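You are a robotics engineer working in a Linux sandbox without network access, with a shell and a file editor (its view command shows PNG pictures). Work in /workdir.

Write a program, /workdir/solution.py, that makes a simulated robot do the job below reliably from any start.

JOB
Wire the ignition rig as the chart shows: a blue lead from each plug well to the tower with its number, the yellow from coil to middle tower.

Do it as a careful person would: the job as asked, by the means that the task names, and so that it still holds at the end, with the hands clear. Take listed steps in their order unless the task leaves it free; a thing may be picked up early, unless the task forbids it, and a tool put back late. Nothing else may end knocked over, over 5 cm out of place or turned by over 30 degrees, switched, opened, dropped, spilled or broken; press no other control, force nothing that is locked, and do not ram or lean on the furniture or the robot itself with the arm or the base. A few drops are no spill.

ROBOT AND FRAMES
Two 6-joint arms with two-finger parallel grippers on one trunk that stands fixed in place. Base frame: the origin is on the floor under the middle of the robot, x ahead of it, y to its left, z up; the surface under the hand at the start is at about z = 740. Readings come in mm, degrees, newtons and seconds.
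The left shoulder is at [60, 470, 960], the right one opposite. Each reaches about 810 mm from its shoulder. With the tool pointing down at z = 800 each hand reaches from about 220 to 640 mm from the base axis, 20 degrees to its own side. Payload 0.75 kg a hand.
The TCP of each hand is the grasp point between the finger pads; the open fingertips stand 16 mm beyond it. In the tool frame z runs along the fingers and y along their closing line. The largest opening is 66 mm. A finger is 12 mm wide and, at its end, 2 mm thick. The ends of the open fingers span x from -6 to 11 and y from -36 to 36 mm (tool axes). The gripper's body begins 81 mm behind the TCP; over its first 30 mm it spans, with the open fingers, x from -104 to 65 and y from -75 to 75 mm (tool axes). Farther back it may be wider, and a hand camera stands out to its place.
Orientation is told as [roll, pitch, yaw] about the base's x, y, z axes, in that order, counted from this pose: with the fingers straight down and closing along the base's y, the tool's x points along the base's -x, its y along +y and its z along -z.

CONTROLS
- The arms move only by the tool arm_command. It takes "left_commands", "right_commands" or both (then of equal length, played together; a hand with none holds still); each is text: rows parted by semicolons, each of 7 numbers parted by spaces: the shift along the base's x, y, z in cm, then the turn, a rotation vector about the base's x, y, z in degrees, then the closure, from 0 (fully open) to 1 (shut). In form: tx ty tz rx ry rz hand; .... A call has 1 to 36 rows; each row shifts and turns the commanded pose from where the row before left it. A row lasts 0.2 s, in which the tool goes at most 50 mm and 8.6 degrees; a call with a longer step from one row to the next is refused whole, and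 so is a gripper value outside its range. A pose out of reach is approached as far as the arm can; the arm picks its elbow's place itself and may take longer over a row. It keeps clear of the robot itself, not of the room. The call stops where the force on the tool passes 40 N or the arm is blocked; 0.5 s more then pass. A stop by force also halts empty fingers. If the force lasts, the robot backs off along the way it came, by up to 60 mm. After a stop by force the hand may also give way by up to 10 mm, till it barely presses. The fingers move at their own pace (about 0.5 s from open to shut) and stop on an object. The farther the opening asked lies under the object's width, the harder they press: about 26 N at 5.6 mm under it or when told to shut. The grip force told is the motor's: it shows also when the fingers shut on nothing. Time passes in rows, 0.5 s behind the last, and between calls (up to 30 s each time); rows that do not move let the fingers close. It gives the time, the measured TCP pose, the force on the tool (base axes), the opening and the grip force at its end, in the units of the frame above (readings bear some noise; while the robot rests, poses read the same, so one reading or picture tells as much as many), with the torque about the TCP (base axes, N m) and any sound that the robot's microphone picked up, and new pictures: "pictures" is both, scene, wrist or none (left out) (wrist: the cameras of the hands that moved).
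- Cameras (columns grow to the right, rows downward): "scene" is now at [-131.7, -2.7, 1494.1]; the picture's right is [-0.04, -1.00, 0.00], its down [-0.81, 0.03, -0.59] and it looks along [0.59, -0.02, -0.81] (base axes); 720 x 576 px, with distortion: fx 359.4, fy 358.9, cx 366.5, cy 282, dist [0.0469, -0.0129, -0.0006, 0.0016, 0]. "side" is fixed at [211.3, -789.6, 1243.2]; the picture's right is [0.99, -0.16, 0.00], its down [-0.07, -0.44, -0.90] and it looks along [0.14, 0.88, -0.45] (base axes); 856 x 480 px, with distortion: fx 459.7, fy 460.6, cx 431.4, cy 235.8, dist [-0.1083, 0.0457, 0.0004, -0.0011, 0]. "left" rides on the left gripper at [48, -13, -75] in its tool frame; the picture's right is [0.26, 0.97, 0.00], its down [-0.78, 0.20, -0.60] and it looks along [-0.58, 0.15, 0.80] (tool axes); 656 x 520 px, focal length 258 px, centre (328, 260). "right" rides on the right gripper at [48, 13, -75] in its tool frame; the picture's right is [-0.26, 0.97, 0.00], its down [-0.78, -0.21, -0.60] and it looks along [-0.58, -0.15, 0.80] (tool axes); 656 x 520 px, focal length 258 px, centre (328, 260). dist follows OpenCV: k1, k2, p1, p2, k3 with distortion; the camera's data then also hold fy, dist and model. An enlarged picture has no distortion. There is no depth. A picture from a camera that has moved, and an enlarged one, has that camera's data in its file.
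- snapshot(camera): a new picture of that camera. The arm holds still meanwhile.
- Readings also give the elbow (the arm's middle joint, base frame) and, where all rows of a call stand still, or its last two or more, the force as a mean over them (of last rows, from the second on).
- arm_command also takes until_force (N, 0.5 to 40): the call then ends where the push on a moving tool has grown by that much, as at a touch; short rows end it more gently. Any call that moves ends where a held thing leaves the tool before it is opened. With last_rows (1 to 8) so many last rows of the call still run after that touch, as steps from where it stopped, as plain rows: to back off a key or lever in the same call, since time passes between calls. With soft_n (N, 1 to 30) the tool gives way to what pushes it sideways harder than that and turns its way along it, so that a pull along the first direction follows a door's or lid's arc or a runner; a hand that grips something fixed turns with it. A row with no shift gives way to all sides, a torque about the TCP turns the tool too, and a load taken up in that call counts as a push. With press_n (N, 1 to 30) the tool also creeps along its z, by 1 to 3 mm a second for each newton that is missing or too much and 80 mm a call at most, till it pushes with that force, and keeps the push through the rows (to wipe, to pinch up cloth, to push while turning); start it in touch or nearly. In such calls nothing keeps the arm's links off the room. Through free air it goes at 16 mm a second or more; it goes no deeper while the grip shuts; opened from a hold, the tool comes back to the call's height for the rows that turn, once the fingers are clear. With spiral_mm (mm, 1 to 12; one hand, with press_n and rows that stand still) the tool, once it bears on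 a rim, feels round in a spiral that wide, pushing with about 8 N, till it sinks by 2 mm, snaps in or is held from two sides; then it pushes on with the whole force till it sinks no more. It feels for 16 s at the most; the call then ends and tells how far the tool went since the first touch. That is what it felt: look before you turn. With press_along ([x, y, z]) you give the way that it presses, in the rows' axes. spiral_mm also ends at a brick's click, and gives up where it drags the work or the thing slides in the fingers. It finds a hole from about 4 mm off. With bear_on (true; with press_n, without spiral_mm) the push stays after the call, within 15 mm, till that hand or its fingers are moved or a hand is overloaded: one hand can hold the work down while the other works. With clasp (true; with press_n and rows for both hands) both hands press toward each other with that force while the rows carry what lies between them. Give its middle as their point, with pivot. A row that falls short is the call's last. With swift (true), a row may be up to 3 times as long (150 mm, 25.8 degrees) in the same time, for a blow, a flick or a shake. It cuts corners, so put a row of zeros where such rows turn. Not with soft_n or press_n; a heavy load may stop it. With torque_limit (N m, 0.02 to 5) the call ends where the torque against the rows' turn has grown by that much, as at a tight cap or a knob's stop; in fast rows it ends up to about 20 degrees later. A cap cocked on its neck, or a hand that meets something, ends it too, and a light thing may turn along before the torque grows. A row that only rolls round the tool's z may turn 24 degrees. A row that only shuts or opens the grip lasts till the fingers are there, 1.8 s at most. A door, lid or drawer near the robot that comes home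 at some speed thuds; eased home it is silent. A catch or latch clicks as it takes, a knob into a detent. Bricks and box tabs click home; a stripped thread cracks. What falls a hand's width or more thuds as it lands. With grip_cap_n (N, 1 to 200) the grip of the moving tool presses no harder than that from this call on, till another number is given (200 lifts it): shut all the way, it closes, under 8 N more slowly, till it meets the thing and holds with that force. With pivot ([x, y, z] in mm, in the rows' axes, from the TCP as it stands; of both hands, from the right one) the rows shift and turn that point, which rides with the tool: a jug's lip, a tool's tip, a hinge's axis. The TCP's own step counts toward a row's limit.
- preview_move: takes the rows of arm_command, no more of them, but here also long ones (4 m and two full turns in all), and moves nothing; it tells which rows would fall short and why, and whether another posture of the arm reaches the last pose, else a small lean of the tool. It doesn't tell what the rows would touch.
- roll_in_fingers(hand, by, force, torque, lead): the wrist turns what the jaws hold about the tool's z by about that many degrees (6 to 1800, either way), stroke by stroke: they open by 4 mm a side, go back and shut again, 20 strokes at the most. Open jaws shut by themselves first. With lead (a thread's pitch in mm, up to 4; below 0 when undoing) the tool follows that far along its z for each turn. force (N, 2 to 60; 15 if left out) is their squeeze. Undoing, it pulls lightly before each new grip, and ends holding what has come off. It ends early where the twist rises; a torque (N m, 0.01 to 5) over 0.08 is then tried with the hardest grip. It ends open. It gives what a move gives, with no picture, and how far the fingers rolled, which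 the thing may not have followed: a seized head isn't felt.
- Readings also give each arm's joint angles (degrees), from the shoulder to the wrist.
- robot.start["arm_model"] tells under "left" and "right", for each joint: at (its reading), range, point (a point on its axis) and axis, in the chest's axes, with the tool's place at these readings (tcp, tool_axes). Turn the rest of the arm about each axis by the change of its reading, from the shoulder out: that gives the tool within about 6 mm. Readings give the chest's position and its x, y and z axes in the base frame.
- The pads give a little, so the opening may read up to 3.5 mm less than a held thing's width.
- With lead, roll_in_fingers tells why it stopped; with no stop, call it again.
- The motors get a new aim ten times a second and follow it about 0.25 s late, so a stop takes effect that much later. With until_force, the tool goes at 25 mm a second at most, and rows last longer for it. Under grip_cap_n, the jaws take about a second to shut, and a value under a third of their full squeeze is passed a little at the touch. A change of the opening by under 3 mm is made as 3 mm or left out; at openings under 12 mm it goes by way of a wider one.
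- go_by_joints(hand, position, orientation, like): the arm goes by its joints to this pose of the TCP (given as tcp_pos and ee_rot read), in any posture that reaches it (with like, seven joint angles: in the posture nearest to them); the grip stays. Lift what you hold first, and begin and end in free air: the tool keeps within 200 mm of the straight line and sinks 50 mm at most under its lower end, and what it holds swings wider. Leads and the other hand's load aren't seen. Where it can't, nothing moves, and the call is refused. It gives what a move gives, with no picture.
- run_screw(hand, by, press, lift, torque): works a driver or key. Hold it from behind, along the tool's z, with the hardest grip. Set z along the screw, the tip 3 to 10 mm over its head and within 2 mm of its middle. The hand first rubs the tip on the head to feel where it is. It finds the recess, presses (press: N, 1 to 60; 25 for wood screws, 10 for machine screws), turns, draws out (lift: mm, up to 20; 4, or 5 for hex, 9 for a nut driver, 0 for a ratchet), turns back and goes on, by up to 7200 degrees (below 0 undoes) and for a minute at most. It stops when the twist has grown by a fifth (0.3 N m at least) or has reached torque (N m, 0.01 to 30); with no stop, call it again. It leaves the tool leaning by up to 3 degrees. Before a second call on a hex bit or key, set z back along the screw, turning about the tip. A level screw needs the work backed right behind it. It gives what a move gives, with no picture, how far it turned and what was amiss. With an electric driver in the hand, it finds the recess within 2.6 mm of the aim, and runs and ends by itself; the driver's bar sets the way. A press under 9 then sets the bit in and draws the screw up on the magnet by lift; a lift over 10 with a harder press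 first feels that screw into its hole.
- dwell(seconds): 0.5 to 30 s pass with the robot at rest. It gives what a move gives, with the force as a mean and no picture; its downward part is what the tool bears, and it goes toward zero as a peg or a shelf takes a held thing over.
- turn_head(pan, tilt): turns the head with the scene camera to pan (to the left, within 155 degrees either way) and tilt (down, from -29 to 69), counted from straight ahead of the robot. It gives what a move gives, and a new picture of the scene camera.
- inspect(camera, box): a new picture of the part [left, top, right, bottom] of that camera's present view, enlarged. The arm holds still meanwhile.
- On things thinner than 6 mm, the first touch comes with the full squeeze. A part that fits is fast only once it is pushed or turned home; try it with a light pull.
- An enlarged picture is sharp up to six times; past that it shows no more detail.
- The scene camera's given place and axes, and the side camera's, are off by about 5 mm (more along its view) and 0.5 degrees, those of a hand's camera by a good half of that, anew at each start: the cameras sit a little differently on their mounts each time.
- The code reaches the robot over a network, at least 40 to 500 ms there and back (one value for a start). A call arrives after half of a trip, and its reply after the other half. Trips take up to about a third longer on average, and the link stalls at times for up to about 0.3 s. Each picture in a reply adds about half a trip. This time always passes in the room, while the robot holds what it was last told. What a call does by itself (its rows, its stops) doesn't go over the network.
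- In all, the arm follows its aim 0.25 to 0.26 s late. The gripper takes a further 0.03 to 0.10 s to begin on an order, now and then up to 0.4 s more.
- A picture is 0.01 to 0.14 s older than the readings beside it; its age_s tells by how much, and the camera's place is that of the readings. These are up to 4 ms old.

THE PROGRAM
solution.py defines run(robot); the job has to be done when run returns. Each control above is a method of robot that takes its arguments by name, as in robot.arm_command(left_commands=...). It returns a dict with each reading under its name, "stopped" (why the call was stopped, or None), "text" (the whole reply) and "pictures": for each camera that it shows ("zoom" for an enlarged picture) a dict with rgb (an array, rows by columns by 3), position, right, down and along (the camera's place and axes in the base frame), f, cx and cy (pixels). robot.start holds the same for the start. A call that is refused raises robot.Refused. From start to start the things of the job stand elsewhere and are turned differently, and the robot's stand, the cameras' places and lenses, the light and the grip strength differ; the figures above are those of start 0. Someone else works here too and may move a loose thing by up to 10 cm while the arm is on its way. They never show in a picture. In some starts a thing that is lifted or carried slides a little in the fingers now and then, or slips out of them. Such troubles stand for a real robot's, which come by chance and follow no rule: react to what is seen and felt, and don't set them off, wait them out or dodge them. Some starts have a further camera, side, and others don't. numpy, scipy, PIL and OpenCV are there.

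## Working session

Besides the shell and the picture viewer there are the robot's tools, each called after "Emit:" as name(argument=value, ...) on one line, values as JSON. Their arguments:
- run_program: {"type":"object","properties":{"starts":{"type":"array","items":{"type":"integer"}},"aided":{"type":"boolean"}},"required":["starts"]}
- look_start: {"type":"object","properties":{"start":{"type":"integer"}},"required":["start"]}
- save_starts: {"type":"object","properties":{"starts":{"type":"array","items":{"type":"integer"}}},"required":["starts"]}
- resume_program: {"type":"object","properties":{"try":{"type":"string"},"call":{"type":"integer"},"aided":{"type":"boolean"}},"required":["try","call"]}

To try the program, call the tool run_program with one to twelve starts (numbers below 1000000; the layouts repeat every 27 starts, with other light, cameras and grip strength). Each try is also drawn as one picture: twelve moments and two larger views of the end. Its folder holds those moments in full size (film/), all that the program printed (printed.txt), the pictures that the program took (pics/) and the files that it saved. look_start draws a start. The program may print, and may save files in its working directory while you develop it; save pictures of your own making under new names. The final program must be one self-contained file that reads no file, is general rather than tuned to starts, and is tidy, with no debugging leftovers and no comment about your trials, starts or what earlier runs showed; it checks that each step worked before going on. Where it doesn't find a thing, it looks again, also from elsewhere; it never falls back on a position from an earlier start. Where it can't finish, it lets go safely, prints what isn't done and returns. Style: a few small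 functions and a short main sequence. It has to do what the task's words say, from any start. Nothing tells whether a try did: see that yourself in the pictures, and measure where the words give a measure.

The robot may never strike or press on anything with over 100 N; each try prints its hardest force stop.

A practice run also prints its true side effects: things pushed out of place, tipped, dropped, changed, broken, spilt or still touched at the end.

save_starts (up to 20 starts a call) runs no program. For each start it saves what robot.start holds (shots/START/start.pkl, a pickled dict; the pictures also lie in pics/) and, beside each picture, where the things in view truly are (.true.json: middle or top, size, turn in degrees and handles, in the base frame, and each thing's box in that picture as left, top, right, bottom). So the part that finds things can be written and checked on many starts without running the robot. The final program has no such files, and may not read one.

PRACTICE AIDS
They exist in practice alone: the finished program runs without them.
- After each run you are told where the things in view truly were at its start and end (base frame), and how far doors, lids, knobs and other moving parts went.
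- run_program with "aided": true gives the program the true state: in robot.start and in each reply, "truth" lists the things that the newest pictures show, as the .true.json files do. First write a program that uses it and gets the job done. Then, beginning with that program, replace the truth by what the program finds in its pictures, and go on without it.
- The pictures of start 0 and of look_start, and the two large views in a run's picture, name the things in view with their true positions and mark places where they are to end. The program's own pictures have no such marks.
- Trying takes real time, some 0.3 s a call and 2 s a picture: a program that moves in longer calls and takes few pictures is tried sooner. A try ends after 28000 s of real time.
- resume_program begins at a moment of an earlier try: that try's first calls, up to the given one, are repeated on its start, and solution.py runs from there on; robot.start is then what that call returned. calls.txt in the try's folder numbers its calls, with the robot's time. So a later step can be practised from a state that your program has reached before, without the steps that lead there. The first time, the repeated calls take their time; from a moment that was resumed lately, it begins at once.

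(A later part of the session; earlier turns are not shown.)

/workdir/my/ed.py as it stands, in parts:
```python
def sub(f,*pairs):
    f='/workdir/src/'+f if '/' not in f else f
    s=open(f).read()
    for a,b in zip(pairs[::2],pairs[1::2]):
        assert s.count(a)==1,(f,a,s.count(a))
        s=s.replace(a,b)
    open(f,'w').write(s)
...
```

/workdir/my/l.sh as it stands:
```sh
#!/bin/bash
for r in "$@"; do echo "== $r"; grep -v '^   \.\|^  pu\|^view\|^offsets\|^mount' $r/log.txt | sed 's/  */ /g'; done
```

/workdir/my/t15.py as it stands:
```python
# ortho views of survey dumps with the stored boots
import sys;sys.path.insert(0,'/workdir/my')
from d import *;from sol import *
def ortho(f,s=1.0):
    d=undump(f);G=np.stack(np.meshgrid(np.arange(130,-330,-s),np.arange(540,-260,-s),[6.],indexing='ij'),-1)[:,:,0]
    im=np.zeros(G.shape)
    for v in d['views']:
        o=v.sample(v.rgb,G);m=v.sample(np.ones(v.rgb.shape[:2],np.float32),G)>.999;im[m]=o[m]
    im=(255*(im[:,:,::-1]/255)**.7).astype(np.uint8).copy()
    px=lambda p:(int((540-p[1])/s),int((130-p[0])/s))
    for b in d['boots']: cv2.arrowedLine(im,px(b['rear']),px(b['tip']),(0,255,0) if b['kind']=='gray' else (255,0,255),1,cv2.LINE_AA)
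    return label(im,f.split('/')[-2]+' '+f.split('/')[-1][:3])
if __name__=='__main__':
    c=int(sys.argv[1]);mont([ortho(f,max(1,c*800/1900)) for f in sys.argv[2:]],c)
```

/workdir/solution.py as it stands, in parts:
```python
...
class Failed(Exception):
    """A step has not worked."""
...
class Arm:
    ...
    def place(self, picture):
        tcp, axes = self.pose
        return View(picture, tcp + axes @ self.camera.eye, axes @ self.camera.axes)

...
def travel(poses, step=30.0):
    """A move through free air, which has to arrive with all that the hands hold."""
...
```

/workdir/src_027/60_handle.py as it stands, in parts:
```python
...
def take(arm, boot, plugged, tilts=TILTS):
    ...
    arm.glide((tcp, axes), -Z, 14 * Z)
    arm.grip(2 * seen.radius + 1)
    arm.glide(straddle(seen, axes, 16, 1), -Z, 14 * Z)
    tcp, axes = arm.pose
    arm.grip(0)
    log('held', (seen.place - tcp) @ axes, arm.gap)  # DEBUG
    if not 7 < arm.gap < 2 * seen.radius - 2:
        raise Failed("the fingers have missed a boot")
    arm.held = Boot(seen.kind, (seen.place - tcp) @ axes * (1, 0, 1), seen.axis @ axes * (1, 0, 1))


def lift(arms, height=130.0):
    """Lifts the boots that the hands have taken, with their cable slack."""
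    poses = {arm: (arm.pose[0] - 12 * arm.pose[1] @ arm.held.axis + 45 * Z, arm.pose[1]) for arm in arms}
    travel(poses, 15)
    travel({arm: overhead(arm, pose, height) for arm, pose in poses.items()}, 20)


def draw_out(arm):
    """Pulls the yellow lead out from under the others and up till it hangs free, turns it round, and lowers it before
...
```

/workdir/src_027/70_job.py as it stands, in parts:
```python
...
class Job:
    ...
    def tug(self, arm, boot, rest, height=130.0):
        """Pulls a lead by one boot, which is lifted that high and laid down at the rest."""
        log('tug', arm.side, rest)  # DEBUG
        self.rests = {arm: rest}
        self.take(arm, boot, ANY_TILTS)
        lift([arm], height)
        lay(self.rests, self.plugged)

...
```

View /workdir/my/a.png

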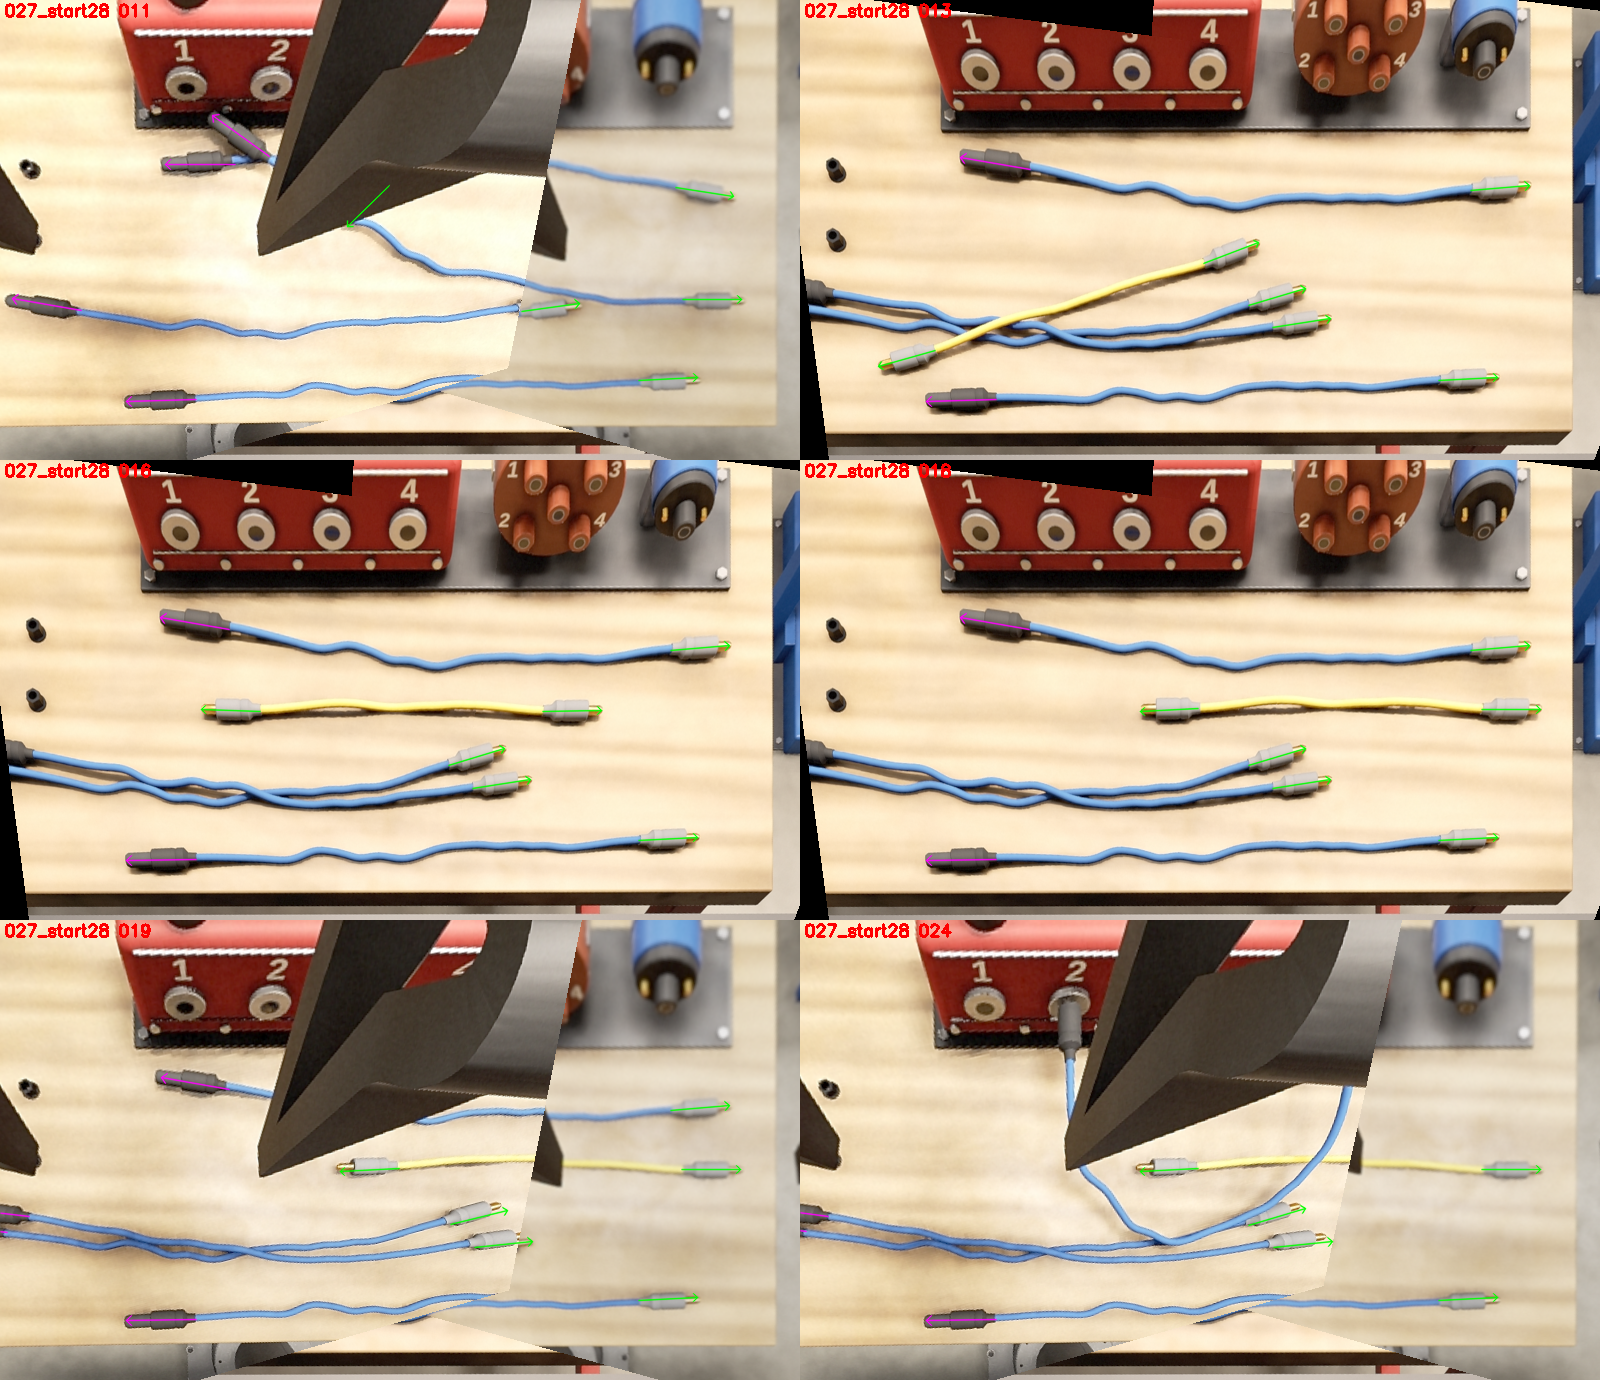

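```bash
cd /workdir && head -c 900 my/t19.py; python3 my/t19.py 3 runs/027_start28/012_take.pkl runs/027_start28/025_take.pkl runs/027_start55/040_take.pkl
```

```text
# take dumps: guess (magenta) and fit (green)
import sys;sys.path.insert(0,'/workdir/my')
from d import *;from sol import *
ims=[]
for f in sys.argv[2:]:
    d=undump(f);v=d['v'];B=[Boot(b['kind'],b['place'],b['axis']) for b in (d['b'],d.get('b0',d['b']))]
    ims.append(label(draw(v,*[outline([b.solid],v.eye,3)[0] for b in B]),f[5:]+' %.2f'%d['b']['quality']))
c=int(sys.argv[1]);mont(ims,c,min(656,1900//c))
```

View /workdir/my/a.png

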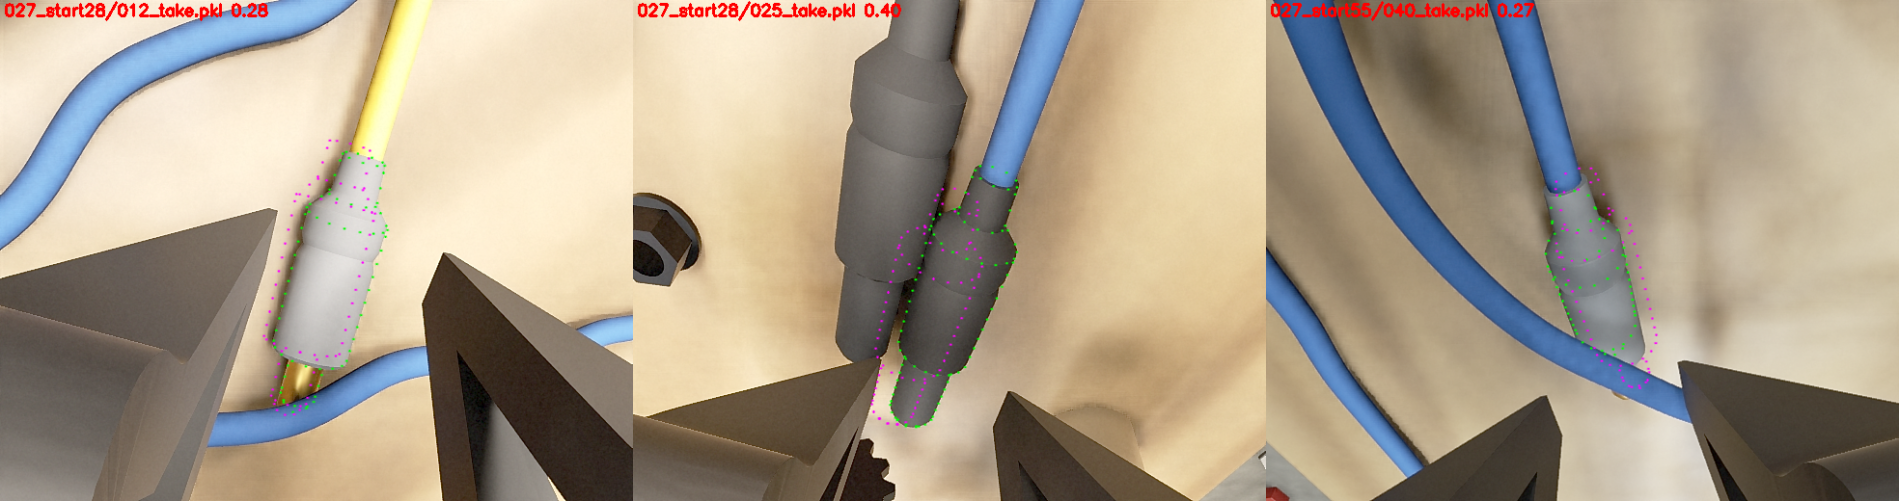

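```bash
cd /workdir && cat > /tmp/p.py <<'E'
import sys;sys.path.insert(0,'my')
from ed import *
sub('60_handle.py','''seen.axis @ axes * (1, 0, 1))

''','''seen.axis @ axes * (1, 0, 1))
    if arm.held.place[2] > 17.5:
        raise Failed("the fingers hold a boot by its top only")


def draw_back(arm):
    """Draws the taken boot out from under whatever lies on its tip."""
    tcp, axes = arm.pose
    travel({arm: (tcp - 22 * axes @ arm.held.axis + 7 * Z, axes)}, 10)

''')
sub('70_job.py','''        lift([arm], height)
''','''        draw_back(arm)
        lift([arm], height)
''')
E
python3 /tmp/p.py && my/build.sh my/dbg.py && grep -c INJECTED solution.py; python3 -m pyflakes solution.py 2>&1 | head; cat my/build.sh
```

```text
0
python3.13: No module named pyflakes
#!/bin/bash
cd /workdir; cat src/*.py > my/sol.py; if [ -n "$1" ]; then cat my/sol.py "$@" > solution.py; else cp my/sol.py solution.py; fi
```

Emit:
run_program(starts=[14,15,16,17,18,19])

```text
start 14: the program ran to its end; ended at 1009 s after 683 calls; force stops 0; side effects: none; picture: runs/028_start14/film.png
truly, at the start (base frame, mm): ignition lead middle [227.0, -53.0, 745.0]; plug boot middle [227.0, 202.0, 749.0], turned -176.0 degrees; tower boot middle [227.0, -302.0, 748.0], turned -1.0 degrees; ignition lead middle [286.0, 28.0, 745.0]; plug boot middle [290.0, 283.0, 749.0], turned -177.0 degrees; tower boot middle [282.0, -221.0, 748.0], turned -1.0 degrees; ignition lead middle [358.0, -85.0, 747.0]; plug boot middle [307.0, 165.0, 749.0], turned 7.0 degrees; tower boot middle [431.0, -323.0, 748.0], turned -158.0 degrees; ignition lead middle [380.0, 35.0, 745.0]; plug boot middle [393.0, 289.0, 749.0], turned -178.0 degrees; tower boot middle [343.0, -211.0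, 748.0], turned -9.0 degrees; coil lead middle [432.0, 21.0, 745.0]; tower boot middle [442.0, 191.0, 748.0], turned -3.0 degrees; tower boot middle [427.0, -148.0, 748.0], turned 179.0 degrees; flange nut middle [385.0, 380.0, 746.0], turned -90.0 degrees
truly, at the end (base frame, mm): ignition lead middle [358.0, -35.0, 809.0]; plug boot middle [486.0, 80.0, 802.0], turned -150.0 degrees; tower boot middle [480.0, -151.0, 844.0], turned -96.0 degrees; ignition lead middle [378.0, 60.0, 803.0]; plug boot middle [486.0, 220.0, 802.0], turned 78.0 degrees; tower boot middle [480.0, -99.0, 844.0], turned -110.0 degrees; ignition lead middle [361.0, 27.0, 774.0]; plug boot middle [486.0, 150.0, 802.0], turned -90.0 degrees; tower boot middle [480.0, -99.0, 792.0], turned -91.0 degrees; ignition lead middle [352.0, -68.0, 775.0]; plug boot middle [486.0, 10.0, 802.0], turned 80.0 degrees; tower boot middle [480.0, -151.0, 792.0], turned 122.0 degrees; coil lead middle [390.0, -185.0, 802.0]; tower boot middle [480.0, -245.0, 802.0], turned 90.0 degrees; tower boot middle [480.0, -124.0, 818.0], turned -107.0 degrees; flange nut middle [385.0, 430.0, 746.0], turned -90.0 degrees
Setback: a boot sits badly in the fingers.
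All five leads are plugged in.

start 15: the program ran to its end; ended at 801 s after 583 calls; force stops 0; side effects: none; picture: runs/028_start15/film.png
truly, at the start (base frame, mm): ignition lead middle [261.0, 44.0, 745.0]; plug boot middle [297.0, 296.0, 749.0], turned 177.0 degrees; tower boot middle [224.0, -203.0, 748.0], turned 176.0 degrees; ignition lead middle [286.0, 31.0, 751.0]; plug boot middle [241.0, 281.0, 750.0], turned -161.0 degrees; tower boot middle [302.0, -218.0, 748.0], turned -1.0 degrees; ignition lead middle [311.0, -113.0, 745.0]; plug boot middle [311.0, 142.0, 749.0], turned -177.0 degrees; tower boot middle [309.0, -363.0, 748.0], turned 2.0 degrees; ignition lead middle [359.0, -48.0, 745.0]; plug boot middle [356.0, 207.0, 749.0], turned -175.0 degrees; tower boot middle [363.0, -298.0, 748.0], turned 0.0 degrees; coil lead middle [430.0, -109.0, 745.0]; tower boot middle [406.0, 59.0, 748.0], turned 9.0 degrees; tower boot middle [455.0, -277.0, 748.0], turned -172.0 degrees; flange nut middle [385.0, 330.0, 746.0], turned -90.0 degrees
truly, at the end (base frame, mm): ignition lead middle [376.0, 3.0, 804.0]; plug boot middle [486.0, 170.0, 802.0], turned 87.0 degrees; tower boot middle [480.0, -148.0, 844.0], turned -97.0 degrees; ignition lead middle [369.0, -72.0, 812.0]; plug boot middle [486.0, 30.0, 802.0], turned -90.0 degrees; tower boot middle [480.0, -201.0, 844.0], turned -89.0 degrees; ignition lead middle [353.0, -119.0, 772.0]; plug boot middle [486.0, -40.0, 802.0], turned -89.0 degrees; tower boot middle [480.0, -201.0, 791.0], turned -115.0 degrees; ignition lead middle [362.0, -22.0, 774.0]; plug boot middle [486.0, 100.0, 802.0], turned 86.0 degrees; tower boot middle [480.0, -149.0, 792.0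], turned -114.0 degrees; coil lead middle [389.0, -232.0, 801.0]; tower boot middle [480.0, -294.0, 802.0], turned 88.0 degrees; tower boot middle [480.0, -175.0, 818.0], turned -100.0 degrees; large tappet middle [260.0, 435.0, 754.0], turned -90.0 degrees
All five leads are plugged in.

start 16: the program ran to its end; ended at 807 s after 577 calls; force stops 0; side effects: none; picture: runs/028_start16/film.png
truly, at the start (base frame, mm): ignition lead middle [239.0, -13.0, 745.0]; plug boot middle [230.0, 242.0, 749.0], turned -174.0 degrees; tower boot middle [247.0, -262.0, 748.0], turned 1.0 degrees; ignition lead middle [292.0, 29.0, 745.0]; plug boot middle [283.0, 284.0, 749.0], turned -174.0 degrees; tower boot middle [302.0, -220.0, 748.0], turned 1.0 degrees; ignition lead middle [325.0, -62.0, 745.0]; plug boot middle [339.0, 192.0, 749.0], turned -179.0 degrees; tower boot middle [312.0, -312.0, 748.0], turned -4.0 degrees; ignition lead middle [407.0, 14.0, 745.0]; plug boot middle [457.0, 265.0, 749.0], turned 171.0 degrees; tower boot middle [359.0, -230.0, 748.0], turned -12.0 degrees; coil lead middle [431.0, -71.0, 745.0]; tower boot middle [442.0, 98.0, 748.0], turned -4.0 degrees; tower boot middle [429.0, -241.0, 748.0], turned -179.0 degrees; flange nut middle [385.0, 380.0, 746.0], turned -90.0 degrees
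truly, at the end (base frame, mm): ignition lead middle [358.0, -35.0, 808.0]; plug boot middle [486.0, 80.0, 802.0], turned -94.0 degrees; tower boot middle [480.0, -151.0, 844.0], turned -92.0 degrees; ignition lead middle [378.0, 59.0, 802.0]; plug boot middle [486.0, 220.0, 802.0], turned -90.0 degrees; tower boot middle [480.0, -99.0, 844.0], turned -97.0 degrees; ignition lead middle [352.0, -70.0, 775.0]; plug boot middle [486.0, 10.0, 802.0], turned 42.0 degrees; tower boot middle [480.0, -151.0, 792.0], turned 80.0 degrees; ignition lead middle [362.0, 27.0, 776.0]; plug boot middle [486.0, 150.0, 802.0], turned 90.0 degrees; tower boot middle [480.0, -99.0, 792.0], turned 141.0 degrees; coil lead middle [390.0, -185.0, 802.0]; tower boot middle [480.0, -245.0, 802.0], turned 90.0 degrees; tower boot middle [480.0, -125.0, 818.0], turned -95.0 degrees; flange nut middle [385.0, 430.0, 746.0], turned -90.0 degrees
All five leads are plugged in.

start 17: the program ran to its end; ended at 930 s after 603 calls; force stops 1, the hardest at 42 N; side effects: none; picture: runs/028_start17/film.png
truly, at the start (base frame, mm): ignition lead middle [242.0, -54.0, 745.0]; plug boot middle [227.0, 200.0, 749.0], turned -172.0 degrees; tower boot middle [253.0, -304.0, 748.0], turned 4.0 degrees; ignition lead middle [299.0, 90.0, 745.0]; plug boot middle [328.0, 343.0, 749.0], turned 177.0 degrees; tower boot middle [260.0, -157.0, 748.0], turned -9.0 degrees; ignition lead middle [279.0, 18.0, 747.0]; plug boot middle [231.0, 268.0, 749.0], turned 12.0 degrees; tower boot middle [316.0, -229.0, 748.0], turned -172.0 degrees; ignition lead middle [411.0, -37.0, 745.0]; plug boot middle [380.0, 216.0, 749.0], turned -169.0 degrees; tower boot middle [445.0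, -284.0, 748.0], turned 7.0 degrees; coil lead middle [390.0, -90.0, 745.0]; tower boot middle [378.0, 79.0, 748.0], turned -175.0 degrees; tower boot middle [401.0, -259.0, 748.0], turned 2.0 degrees; flange nut middle [385.0, 380.0, 746.0], turned -90.0 degrees
truly, at the end (base frame, mm): ignition lead middle [243.0, -54.0, 745.0]; plug boot middle [227.0, 200.0, 750.0], turned -173.0 degrees; tower boot middle [238.0, -303.0, 749.0], turned -2.0 degrees; ignition lead middle [353.0, -70.0, 772.0]; plug boot middle [486.0, 10.0, 802.0], turned 87.0 degrees; tower boot middle [480.0, -151.0, 791.0], turned -101.0 degrees; ignition lead middle [248.0, -80.0, 727.0]; tower boot middle [418.0, -239.0, 749.0], turned 35.0 degrees; ignition lead middle [362.0, 25.0, 775.0]; plug boot middle [486.0, 150.0, 802.0], turned -92.0 degrees; tower boot middle [480.0, -99.0, 792.0], turned 96.0 degrees; coil lead middle [952.0, 556.0, 747.0]; tower boot middle [1043.0, 413.0, 753.0], turned 12.0 degrees; tower boot middle [857.0, 696.0, 749.0], turned -148.0 degrees; flange nut middle [385.0, 430.0, 746.0], turned -90.0 degrees; flange nut middle [385.0, 380.0, 746.0], turned -90.0 degrees
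Setback: a boot sits badly in the fingers.
Setback: the yellow lead is not to be seen.
Setback: the yellow lead is not to be seen.
Setback: the yellow lead is not to be seen.
Setback: the yellow lead is not to be seen.
Setback: the yellow lead is not to be seen.
Setback: the yellow lead is not to be seen.
Setback: the yellow lead is not to be seen.
Setback: the yellow lead is not to be seen.
Setback: the yellow lead is not to be seen.
Setback: the yellow lead is not to be seen.
Setback: the yellow lead is not to be seen.
Setback: the yellow lead is not to be seen.
Setback: the yellow lead is not to be seen.
Setback: the yellow lead is not to be seen.
Setback: the yellow lead is not to be seen.
Setback: the yellow lead is not to be seen.
Setback: the yellow lead is not to be seen.
Setback: the yellow lead is not to be seen.
Setback: the yellow lead is not to be seen.
Setback: the yellow lead is not to be seen.
Setback: the yellow lead is not to be seen.
Not plugged: well 1, well 3, tower 1, tower 3, tower middle, coil

start 18: the program ran to its end; ended at 829 s after 643 calls; force stops 0; side effects: none; picture: runs/028_start18/film.png
truly, at the start (base frame, mm): ignition lead middle [248.0, 34.0, 745.0]; plug boot middle [245.0, 289.0, 749.0], turned -176.0 degrees; tower boot middle [251.0, -216.0, 748.0], turned 0.0 degrees; ignition lead middle [281.0, -49.0, 745.0]; plug boot middle [284.0, 206.0, 749.0], turned -177.0 degrees; tower boot middle [278.0, -299.0, 748.0], turned -1.0 degrees; ignition lead middle [332.0, 31.0, 745.0]; plug boot middle [323.0, 286.0, 749.0], turned -174.0 degrees; tower boot middle [341.0, -218.0, 748.0], turned 1.0 degrees; ignition lead middle [438.0, -35.0, 745.0]; plug boot middle [464.0, 219.0, 749.0],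 turned 176.0 degrees; tower boot middle [413.0, -283.0, 748.0], turned -5.0 degrees; coil lead middle [430.0, -18.0, 748.0]; tower boot middle [419.0, 151.0, 748.0], turned 3.0 degrees; tower boot middle [445.0, -187.0, 749.0], turned -159.0 degrees; flange nut middle [385.0, 380.0, 746.0], turned -90.0 degrees
truly, at the end (base frame, mm): ignition lead middle [358.0, -36.0, 808.0]; plug boot middle [486.0, 80.0, 802.0], turned -91.0 degrees; tower boot middle [480.0, -151.0, 844.0], turned -94.0 degrees; ignition lead middle [378.0, 60.0, 802.0]; plug boot middle [486.0, 220.0, 802.0], turned 44.0 degrees; tower boot middle [480.0, -98.0, 844.0], turned -135.0 degrees; ignition lead middle [352.0, -69.0, 773.0]; plug boot middle [486.0, 10.0, 802.0], turned -80.0 degrees; tower boot middle [480.0, -151.0, 792.0], turned -104.0 degrees; ignition lead middle [362.0, 28.0, 775.0]; plug boot middle [486.0, 150.0, 802.0], turned 90.0 degrees; tower boot middle [480.0, -99.0, 792.0], turned -100.0 degrees; coil lead middle [389.0, -185.0, 806.0]; tower boot middle [480.0, -245.0, 802.0], turned 90.0 degrees; tower boot middle [480.0, -125.0, 818.0], turned 89.0 degrees; flange nut middle [385.0, 430.0, 746.0], turned -90.0 degrees
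All five leads are plugged in.

start 19: the program ran to its end; ended at 873 s after 656 calls; force stops 0; side effects: none; picture: runs/028_start19/film.png
truly, at the start (base frame, mm): ignition lead middle [235.0, -20.0, 745.0]; plug boot middle [247.0, 235.0, 749.0], turned -179.0 degrees; tower boot middle [222.0, -269.0, 748.0], turned -4.0 degrees; ignition lead middle [285.0, -9.0, 745.0]; plug boot middle [297.0, 246.0, 749.0], turned -179.0 degrees; tower boot middle [274.0, -258.0, 748.0], turned -3.0 degrees; ignition lead middle [330.0, -22.0, 745.0]; plug boot middle [334.0, 233.0, 749.0], turned -177.0 degrees; tower boot middle [325.0, -271.0, 748.0], turned -2.0 degrees; ignition lead middle [401.0, -59.0, 745.0]; plug boot middle [373.0, 194.0, 749.0], turned -170.0 degrees; tower boot middle [429.0, -307.0, 748.0], turned 6.0 degrees; coil lead middle [463.0, -41.0, 745.0]; tower boot middle [462.0, 129.0, 748.0], turned 1.0 degrees; tower boot middle [465.0, -210.0, 748.0], turned -180.0 degrees; flange nut middle [385.0, 380.0, 746.0], turned -90.0 degrees
truly, at the end (base frame, mm): ignition lead middle [358.0, -36.0, 808.0]; plug boot middle [486.0, 80.0, 802.0], turned -93.0 degrees; tower boot middle [480.0, -151.0, 844.0], turned -93.0 degrees; ignition lead middle [378.0, 59.0, 802.0]; plug boot middle [486.0, 220.0, 802.0], turned 90.0 degrees; tower boot middle [480.0, -99.0, 844.0], turned 91.0 degrees; ignition lead middle [352.0, -69.0, 774.0]; plug boot middle [486.0, 10.0, 802.0], turned -82.0 degrees; tower boot middle [480.0, -151.0, 792.0], turned 96.0 degrees; ignition lead middle [361.0, 27.0, 775.0]; plug boot middle [486.0, 150.0, 802.0], turned -90.0 degrees; tower boot middle [480.0, -99.0, 792.0],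 turned -97.0 degrees; coil lead middle [390.0, -186.0, 802.0]; tower boot middle [480.0, -245.0, 802.0], turned 92.0 degrees; tower boot middle [480.0, -125.0, 818.0], turned -92.0 degrees; flange nut middle [385.0, 430.0, 746.0], turned -90.0 degrees
All five leads are plugged in.
```

```bash
cd /workdir; my/l.sh runs/028_start17 | grep -v "^doubts" | head -60 | cut -c1-210; python3 my/t15.py 2 $(ls runs/028_start17/*survey.pkl | head -6)
```

```text
== runs/028_start17
head [ 492.9 -122.4 738.9] [ 0. 0. -0.8] 0.45
survey 11 2 bg(-46,-154)-82 bb(-167,458)85 bb(-262,382)100 yg(-90,-130)-87 bg(-177,-100)-80 bg(-239,-175)-86 bg(-232,-28)-96 yg(-114,198)91 bb(-265,313)94 bb(-113,330)92
covers 0.00
survey 12 2 bg(-47,-154)-81 bb(-167,458)85 bb(-262,382)100 yg(-90,-130)-87 bg(-177,-100)-80 bg(-239,-175)-86 bg(-232,-28)-97 yg(-115,198)91 bb(-265,313)94 bb(-113,331)92
take 13 left black [-116.4 329.2 11.9] off [-2.9 -1.8 3.4] yaw 94 pitch 1 q 0.45 [-0.03, 0.36, -0.93]
held [3.3 0. 9.1] 11.60
take 14 right gray [ -50.6 -153.9 9.9] off [-3.4 0.7 1.7] yaw -83 pitch 1 q 0.39 [0.2, -0.33, -0.92]
held [ 3.2 -0.5 12.4] 10.10
sight 15 tower 2 held [ 3.7 -0.9 12.4] tilt 20 dtip [ 0.5 -0.8 -0.1] 0.39 socket [ 0.1 -0.6 -0.4] 0.22 gap 15.40
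SNAP 11 [14.8 -0.1 -0.3] [15.4 -0. -0.8]
sight 16 well 2 held [3.6 0.9 9.3] tilt 20 dtip [0.3 1. 0.2] 0.39 socket [0.3 0.9 0.2] 0.20 gap 17.40
SNAP 11 [24.9 0.5 -1.1] [26.3 0.4 -1.2]
check 2
survey 17 2 bb(-167,458)85 bb(-262,382)100 yg(-92,-130)-87 bg(-177,-100)-80 bg(-239,-175)-86 yg(-118,198)97 bg(-232,-28)-96 bb(-265,313)94
take 18 left black [-171.5 455.7 12.6] off [-3.9 -2.7 4.3] yaw 86 pitch 1 q 0.45 [0.02, 0.35, -0.93]
held [ 1.8 1.6 10.4] 11.60
take 19 right gray [-233.9 -27.8 9.7] off [-1.8 0.6 1.2] yaw -100 pitch 1 q 0.37 [-0.06, -0.35, -0.93]
held [ 5. 1.3 15.8] 11.00
sight 20 tower 4 held [ 4.5 -0.9 14.8] tilt 20 dtip [-0.5 -0.8 -1.1] 0.39 socket [-0.3 -0.8 -1. ] 0.21 gap 15.40
SNAP 17 [16.4 -0.4 -0.1] [16.5 -0.6 -0.5]
sight 21 well 4 held [ 2.9 1. 10.4] tilt 20 dtip [1.2 1.5 0.1] 0.38 socket [0.9 1.1 0.1] 0.19 gap 17.40
SNAP 11 [25.6 1. -1.3] [26.9 1. -1.9]
check 4
survey 22 2 bb(-265,313)95 bg(-86,-131)-58 yg(-116,198)92 bg(-254,-174)-91 yg(-63,-125)-74
take 23 right gray [ -67. -126. 9.3] off [-3.1 -0.1 1. ] yaw -75 pitch 1 q 0.36 [0.06, -0.22, -0.97]
held [4.1 3.1 9.4] 10.40
sight 24 tower middle held [ 5.5 -0.9 9.8] tilt -13 dtip [ 1.5 -0.6 -14.8] 0.33 socket [-0.2 1.7 -1.6] 0.15 gap 15.40
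TROUBLE a boot sits badly in the fingers
EVENT 397.6 {'stopped': 'stopped in row 13 (right hand): the force on the tool passed its limit at 42 N (the readings are from after the stop); the commanded pose is now th
EVENT 398.7 {'heard': 'thud'}
survey 25 4 bg(-76,-110)-55 bb(-265,313)95 bg(-254,-174)-91
TROUBLE the yellow lead is not to be seen
survey 26 4 bg(-76,-110)-54 bb(-265,313)94 bg(-254,-174)-91
TROUBLE the yellow lead is not to be seen
survey 27 4 bg(-76,-110)-54 bb(-265,313)95 bg(-254,-174)-91
TROUBLE the yellow lead is not to be seen
survey 28 4 bg(-76,-110)-55 bb(-265,313)95 bg(-254,-174)-90
TROUBLE the yellow lead is not to be seen
survey 29 4 bg(-76,-110)-54 bb(-265,313)95 bg(-254,-174)-91
TROUBLE the yellow lead is not to be seen
survey 30 4 bg(-76,-110)-55 bb(-265,313)95 bg(-254,-174)-91
TROUBLE the yellow lead is not to be seen
survey 31 4 bg(-76,-110)-54 bb(-265,313)95 bg(-254,-174)-91
TROUBLE the yellow lead is not to be seen
survey 32 4 bg(-76,-110)-54 bb(-265,313)95 bg(-254,-174)-91
TROUBLE the yellow lead is not to be seen
survey 33 4 bg(-76,-110)-54 bb(-265,313)95 bg(-254,-174)-91
TROUBLE the yellow lead is not to be seen
survey 34 4 bg(-76,-110)-54 bb(-265,313)94 bg(-254,-174)-91
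TROUBLE the yellow lead is not to be seen
survey 35 4 bg(-76,-110)-54 bb(-265,313)95 bg(-254,-174)-91
TROUBLE the yellow lead is not to be seen
survey 36 4 bg(-76,-110)-54 bb(-265,313)95 bg(-254,-174)-90
TROUBLE the yellow lead is not to be seen
survey 37 4 bg(-76,-110)-55 bb(-265,313)95 bg(-254,-174)-91
TROUBLE the yellow lead is not to be seen
survey 38 4 bg(-76,-110)-54 bb(-265,313)95 bg(-254,-174)-91
TROUBLE the yellow lead is not to be seen
survey 39 4 bg(-76,-110)-54 bb(-265,313)95 bg(-254,-174)-90
```

View /workdir/my/a.png

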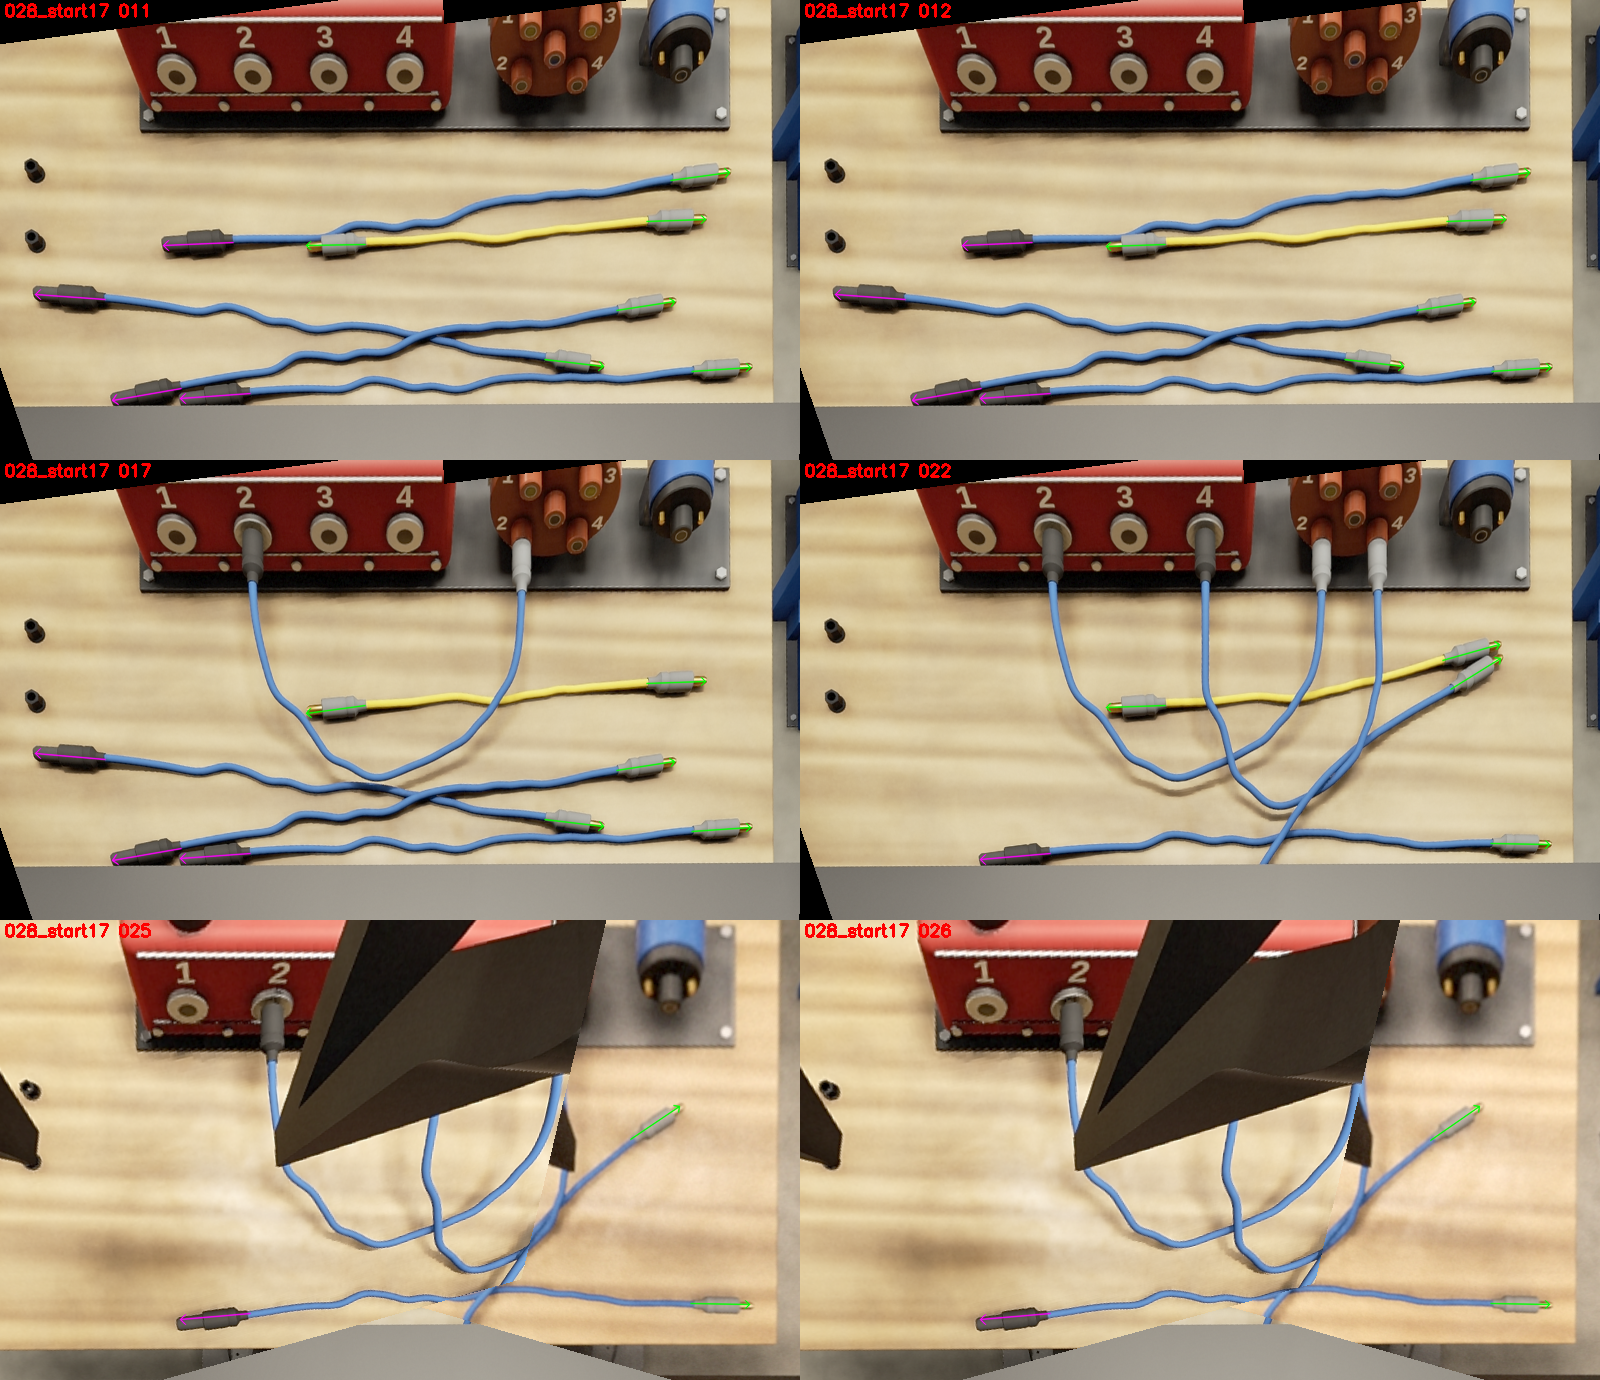

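```bash
cd /workdir && grep -n -B32 -A10 "EVENT 397.6" runs/028_start17/log.txt | sed 's/  */ /g' | cut -c1-170; grep "EVENT 397.6" runs/028_start17/log.txt; ls runs/028_start17/film
```

```text
283- . 350.8 r [ -65.6 -127.8 79.5] lag [-0.3 1.1 0.2 0.1 -0.4 -0.6] F [0.5 1.1 1.4] gap 27.30 
284- . 351.7 r [ -64.6 -127.7 59. ] lag [-0.1 1. 0.4 -0.3 -0.4 0.1] F [0.8 0.3 1.3] gap 27.30 
285-take 23 right gray [ -67. -126. 9.3] off [-3.1 -0.1 1. ] yaw -75 pitch 1 q 0.36 [0.06, -0.22, -0.97]
286- . 353.6 r [ -66.5 -126.8 46.1] lag [ 0.3 1.2 0.1 -0.3 0.3 0.4] F [1.3 0.2 0.8] gap 27.30 
287- . 354.6 r [ -66.8 -127.2 33.5] lag [ 0.2 1.3 -0.7 0.1 0.3 0.1] F [-3.4 -1.7 3.4] gap 27.30 
288- . 355.5 r [ -65.2 -125.9 29.8] lag [-0.1 1.7 -0.6 0.6 0.2 0. ] F [-1.6 -1.3 5.5] gap 27.00 
289- . 356.4 r [ -63.8 -124.3 27.1] lag [0.2 2. 0.1 0.5 0.9 0.5] F [4.9 3.7 9.4] gap 26.70 
290- . 357.4 r [ -70. -128.7 19.3] lag [0.2 1.4 0.1 0.3 0.3 0.3] F [2.9 2.4 7.8] gap 27.30 
291- . 358.5 r [ -69.5 -128.7 19.3] lag [0.2 1.4 0.1 0.4 0.5 0.2] F [3. 2.8 3.6] gap 18.60 
292- . 359.7 r [ -69.6 -128.9 19.5] lag [ 0.2 1.5 -0. 0.5 0.5 0.1] F [1.7 1.4 9.8] gap 10.40 
293-held [4.1 3.1 9.4] 10.40
294- . 361.8 r [ -71.8 -216.7 69.7] lag [-0.3 -1. 0.2 0. 0. -0.2] F [ 2.8 2.5 -2.9] gap 10.10 
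295- . 365.8 r [ -85.3 -224.3 383.3] lag [-0.2 -1.7 1.2 0.2 0. -0.2] F [-1.3 -0.7 -3.3] gap 10.10 
296- . 369.3 r [-126.6 -120.9 377.3] lag [ 0.6 -1.8 1. -0.5 -1. 0.2] F [4.2 3.9 2.4] gap 10.10 
297- . 373.0 r [-101. 11.3 332.4] lag [ 0.6 0.4 -0.8 -1.1 -0.3 0. ] F [-5. -4.7 -4.1] gap 10.10 
298- . 374.8 r [-92.6 40.6 258.6] lag [ 0.1 1.1 0. -0.2 -0.6 0.2] F [2.5 1.3 2.1] gap 10.10 
299- . 376.5 r [-86.3 80.1 180.5] lag [ 0.1 1.9 -1.9 0.1 1. 0.2] F [-3. -3.3 0.3] gap 10.10 
300- . 378.1 r [-80.3 72.3 120.2] lag [-0.2 0.8 0.8 0.3 -0.7 -0.3] F [1.5 1.5 1.2] gap 10.10 
301- . 380.2 r [-76.4 20.3 109. ] lag [-0.6 -1.1 0.4 1.5 -0.6 -0.7] F [ 5.1 4.4 -1.7] gap 10.10 
302- . 382.4 r [-72.4 -2.9 148.3] lag [-0.1 -1.6 0.1 1.8 -0.7 -0.5] F [ 0.3 -1.5 -4.5] gap 10.10 
303- . 384.0 r [-75.9 1.9 96.8] lag [-0.4 1.9 0.2 0.2 -0.2 -0.4] F [1. 0.7 1.5] gap 10.10 
304- . 384.9 r [-62.1 -0.1 88.5] lag [-0.2 1.2 -1. -0.1 0.6 -0.4] F [-3.6 -4.1 0.6] gap 10.10 
305- . 385.9 r [-53.2 1.3 89.1] lag [-0.3 1. -0.9 -0.5 0.7 -0.5] F [-4.1 -5.2 0.3] gap 13.30 
306- . 386.8 r [-47.2 0.4 90.1] lag [-0.2 0.9 -0.6 -0.6 0.6 -0.3] F [-4.3 -4.1 0.4] gap 15.10 
307- . 387.8 r [-42.7 0.6 90.9] lag [-0.2 1. -0.5 -0.7 0.5 -0.3] F [-4. -4.7 0.2] gap 15.40 
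308- . 388.8 r [-42.5 0.7 90.7] lag [-0.2 0.9 -0.4 -0.6 0.4 -0.3] F [-4.2 -4. 0.2] gap 15.40 
309-sight 24 tower middle held [ 5.5 -0.9 9.8] tilt -13 dtip [ 1.5 -0.6 -14.8] 0.33 socket [-0.2 1.7 -1.6] 0.15 gap 15.40
310-TROUBLE a boot sits badly in the fingers
311- . 390.6 l [-167.4 534.9 285. ] lag [ 0.5 0.2 3. -1.4 -2.8 -0.2] F [ 4. -0.1 0.2] gap 27.50 
312- . 392.1 l [-168.2 536.6 334.4] lag [ 0.1 -0.1 -0.4 -0.1 0.5 0.4] F [ 0.5 -0.5 -1.7] gap 27.50 
313- . 393.1 l [-167.9 536.7 334.9] lag [ 0.1 -1. -0.3 -0. 0.1 0. ] F [ 0.9 0. -1.8] gap 27.50 
314- . 394.3 l [-170.8 537.9 263.4] lag [ 0.2 1. 0. -0.2 -0.4 0.1] F [ 0.1 -0.2 0.8] gap 27.50 
315:EVENT 397.6 {'stopped': 'stopped in row 13 (right hand): the force on the tool passed its limit at 42 N (the readings are from after the stop); the commanded pose is 
316- . 397.6 r [-55.2 82.2 89.6] lag [0. 0. 0. 0. 0. 0.] F [3.3 2.6 0.7] gap 0.00 {'stopped': 'stopped in row 13 (right hand): the force on the tool passed its limit at 4
317-EVENT 398.7 {'heard': 'thud'}
318- . 398.7 r [-55.9 80.7 88.8] lag [ 0. -0. -0.1 0.1 -0.3 -0. ] F [ 1.3 0.9 -0.1] gap 27.00 {'heard': 'thud'}
319- . 400.3 r [-56.1 75. 127.6] lag [-0.1 -1.7 -0.2 0.3 0.1 -0.2] F [-0.6 -0.6 -3.1] gap 27.00 
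320- . 401.4 r [-55.1 76.2 176.9] lag [-0.1 -1.2 0.4 -0.1 -0.3 0.4] F [ 0.3 -0.4 -2. ] gap 27.00 
321- . 403.9 r [-156.1 -291.7 282. ] lag [-2. -0.1 3.2 0.8 -2.5 -1.8] F [3.5 0. 1. ] gap 27.00 
322- . 409.4 r [-160. -114.2 263.2] lag [ 0.4 0.9 -1.6 0.6 0.9 0.1] F [-3. -2.6 -1.8] gap 66.10 
323- . 413.3 r [-157.8 -297.7 267.2] lag [ 0.3 -0.8 1. -0.8 -0.9 0.5] F [3.9 1.5 1.7] gap 66.10 
324- . 415.1 l [-161.1 343.1 269.1] lag [-0.1 2. -1.7 1. 1.2 -0.2] F [-3.8 2.7 -1.6] gap 65.50 
325- . 418.8 l [-169. 532.5 270.1] lag [-0.6 -0.9 1.1 -0.9 -1. -0.5] F [ 3.4 -0.5 0.5] gap 65.50 
EVENT 397.6 {'stopped': 'stopped in row 13 (right hand): the force on the tool passed its limit at 42 N (the readings are from after the stop); the commanded pose is now th
00_0s.png
01_38s.png
02_87s.png
03_113s.png
04_159s.png
05_221s.png
06_306s.png
07_422s.png
08_580s.png
09_681s.png
10_799s.png
11_930s.png
```

```bash
cd /workdir && awk '$2>388 && $2<399' runs/028_start17/calls.txt | cut -c1-200; cat my/dbg.py | head -24; sed -n 1,200p my/d.py
```

```text
249 388.8 s arm_command
250 389.0 s inspect
251 390.6 s arm_command
252 392.1 s arm_command
253 393.1 s arm_command
254 394.3 s arm_command
255 397.6 s arm_command
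256 398.7 s arm_command


import pickle, time
np.set_printoptions(precision=1, suppress=True, linewidth=200)
_N = [0]
def dump(tag, view, **kw):
    _N[0] += 1
    vs = view if isinstance(view, list) else [view]
    pickle.dump(dict(views=[dict(png=cv2.imencode('.png', v.rgb.astype(np.uint8))[1], f=v.f, centre=v.centre, eye=v.eye, axes=v.axes) for v in vs], **kw), open('%03d_%s.pkl' % (_N[0], tag), 'wb'))
    return _N[0]
_LOG = open('log.txt', 'w')
_LAST = {}
_CALLS = [0]
def log(*a):
    print(*[('%.2f' % v if isinstance(v, (float, np.floating)) else v) for v in a], file=_LOG, flush=True)
def trace(aims, reply):
    _LAST.update(reply)
    extra = {k: v for k, v in reply.items() if v and ('sound' in k or k == 'stopped' or 'heard' in k or 'reach' in k) or 'leant' in k}
    if extra and extra != {'heard': 'snap'}: log('EVENT %.1f' % reply['clock'], str(extra)[:160])
    for A in aims:
        log('   . %.1f' % reply['clock'], A.side[0], A.pose[0], 'lag', A.aim - A.joints, 'F', A.force, 'gap', A.gap, extra or '')
def true_boots(A, truth):
    E = [np.array(e) for l in truth if 'lead' in l['name'] for e in l.get('corners', [])]
    out = []
import numpy as np,cv2
np.set_printoptions(precision=1,suppress=True,linewidth=200)
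def draw(v,*PP,gam=.6,s=1):
    im=(255*(v.rgb[:,:,::-1]/255.)**gam).astype(np.uint8).copy()
    if s!=1: im=cv2.resize(im,None,fx=s,fy=s,interpolation=cv2.INTER_AREA if s<1 else cv2.INTER_CUBIC)
    for P,c in zip(PP,[(0,255,0),(255,0,255),(0,255,255),(255,255,0),(0,0,255)]*9):
        for u in (v.pixels(np.array(P,float).reshape(-1,3))+.5)*s-.5:
            if 0<=u[0]<im.shape[1]-1 and 0<=u[1]<im.shape[0]-1: cv2.circle(im,tuple(int(k) for k in np.round(u*8)),5,c,-1,cv2.LINE_AA,3)
    return im
def mont(ims,cols,w=None,name='/workdir/my/a.png'):
    if w: ims=[cv2.resize(im,(w,int(im.shape[0]*w/im.shape[1])),interpolation=cv2.INTER_AREA) for im in ims]
    h=max(i.shape[0] for i in ims);w=max(i.shape[1] for i in ims);ims=[np.pad(i,((0,h-i.shape[0]),(0,w-i.shape[1]),(0,0))) for i in ims]
    while len(ims)%cols: ims.append(ims[0]*0)
    cv2.imwrite(name,np.vstack([np.hstack(ims[i:i+cols]) for i in range(0,len(ims),cols)]))
def label(im,t): return cv2.putText(im,t,(4,16),0,.55,(0,0,255),2)
def undump(f):
    import pickle,sol
    d=pickle.load(open(f,'rb'));V=[]
    for w in d['views']:
        V.append(sol.View(dict(rgb=cv2.imdecode(w['png'],1),f=w['f'],cx=w['centre'][0]+.5,cy=w['centre'][1]+.5,right=[1,0,0],down=[0,1,0],along=[0,0,1]),w['eye'],w['axes']))
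    d['views']=V;d['v']=V[0] if V else None;return d
def recs(run):
    import pickle
    f=open(run+'/rec.pkl','rb');out=[]
    while True:
        try: out.append(pickle.load(f))
        except EOFError: return out
```

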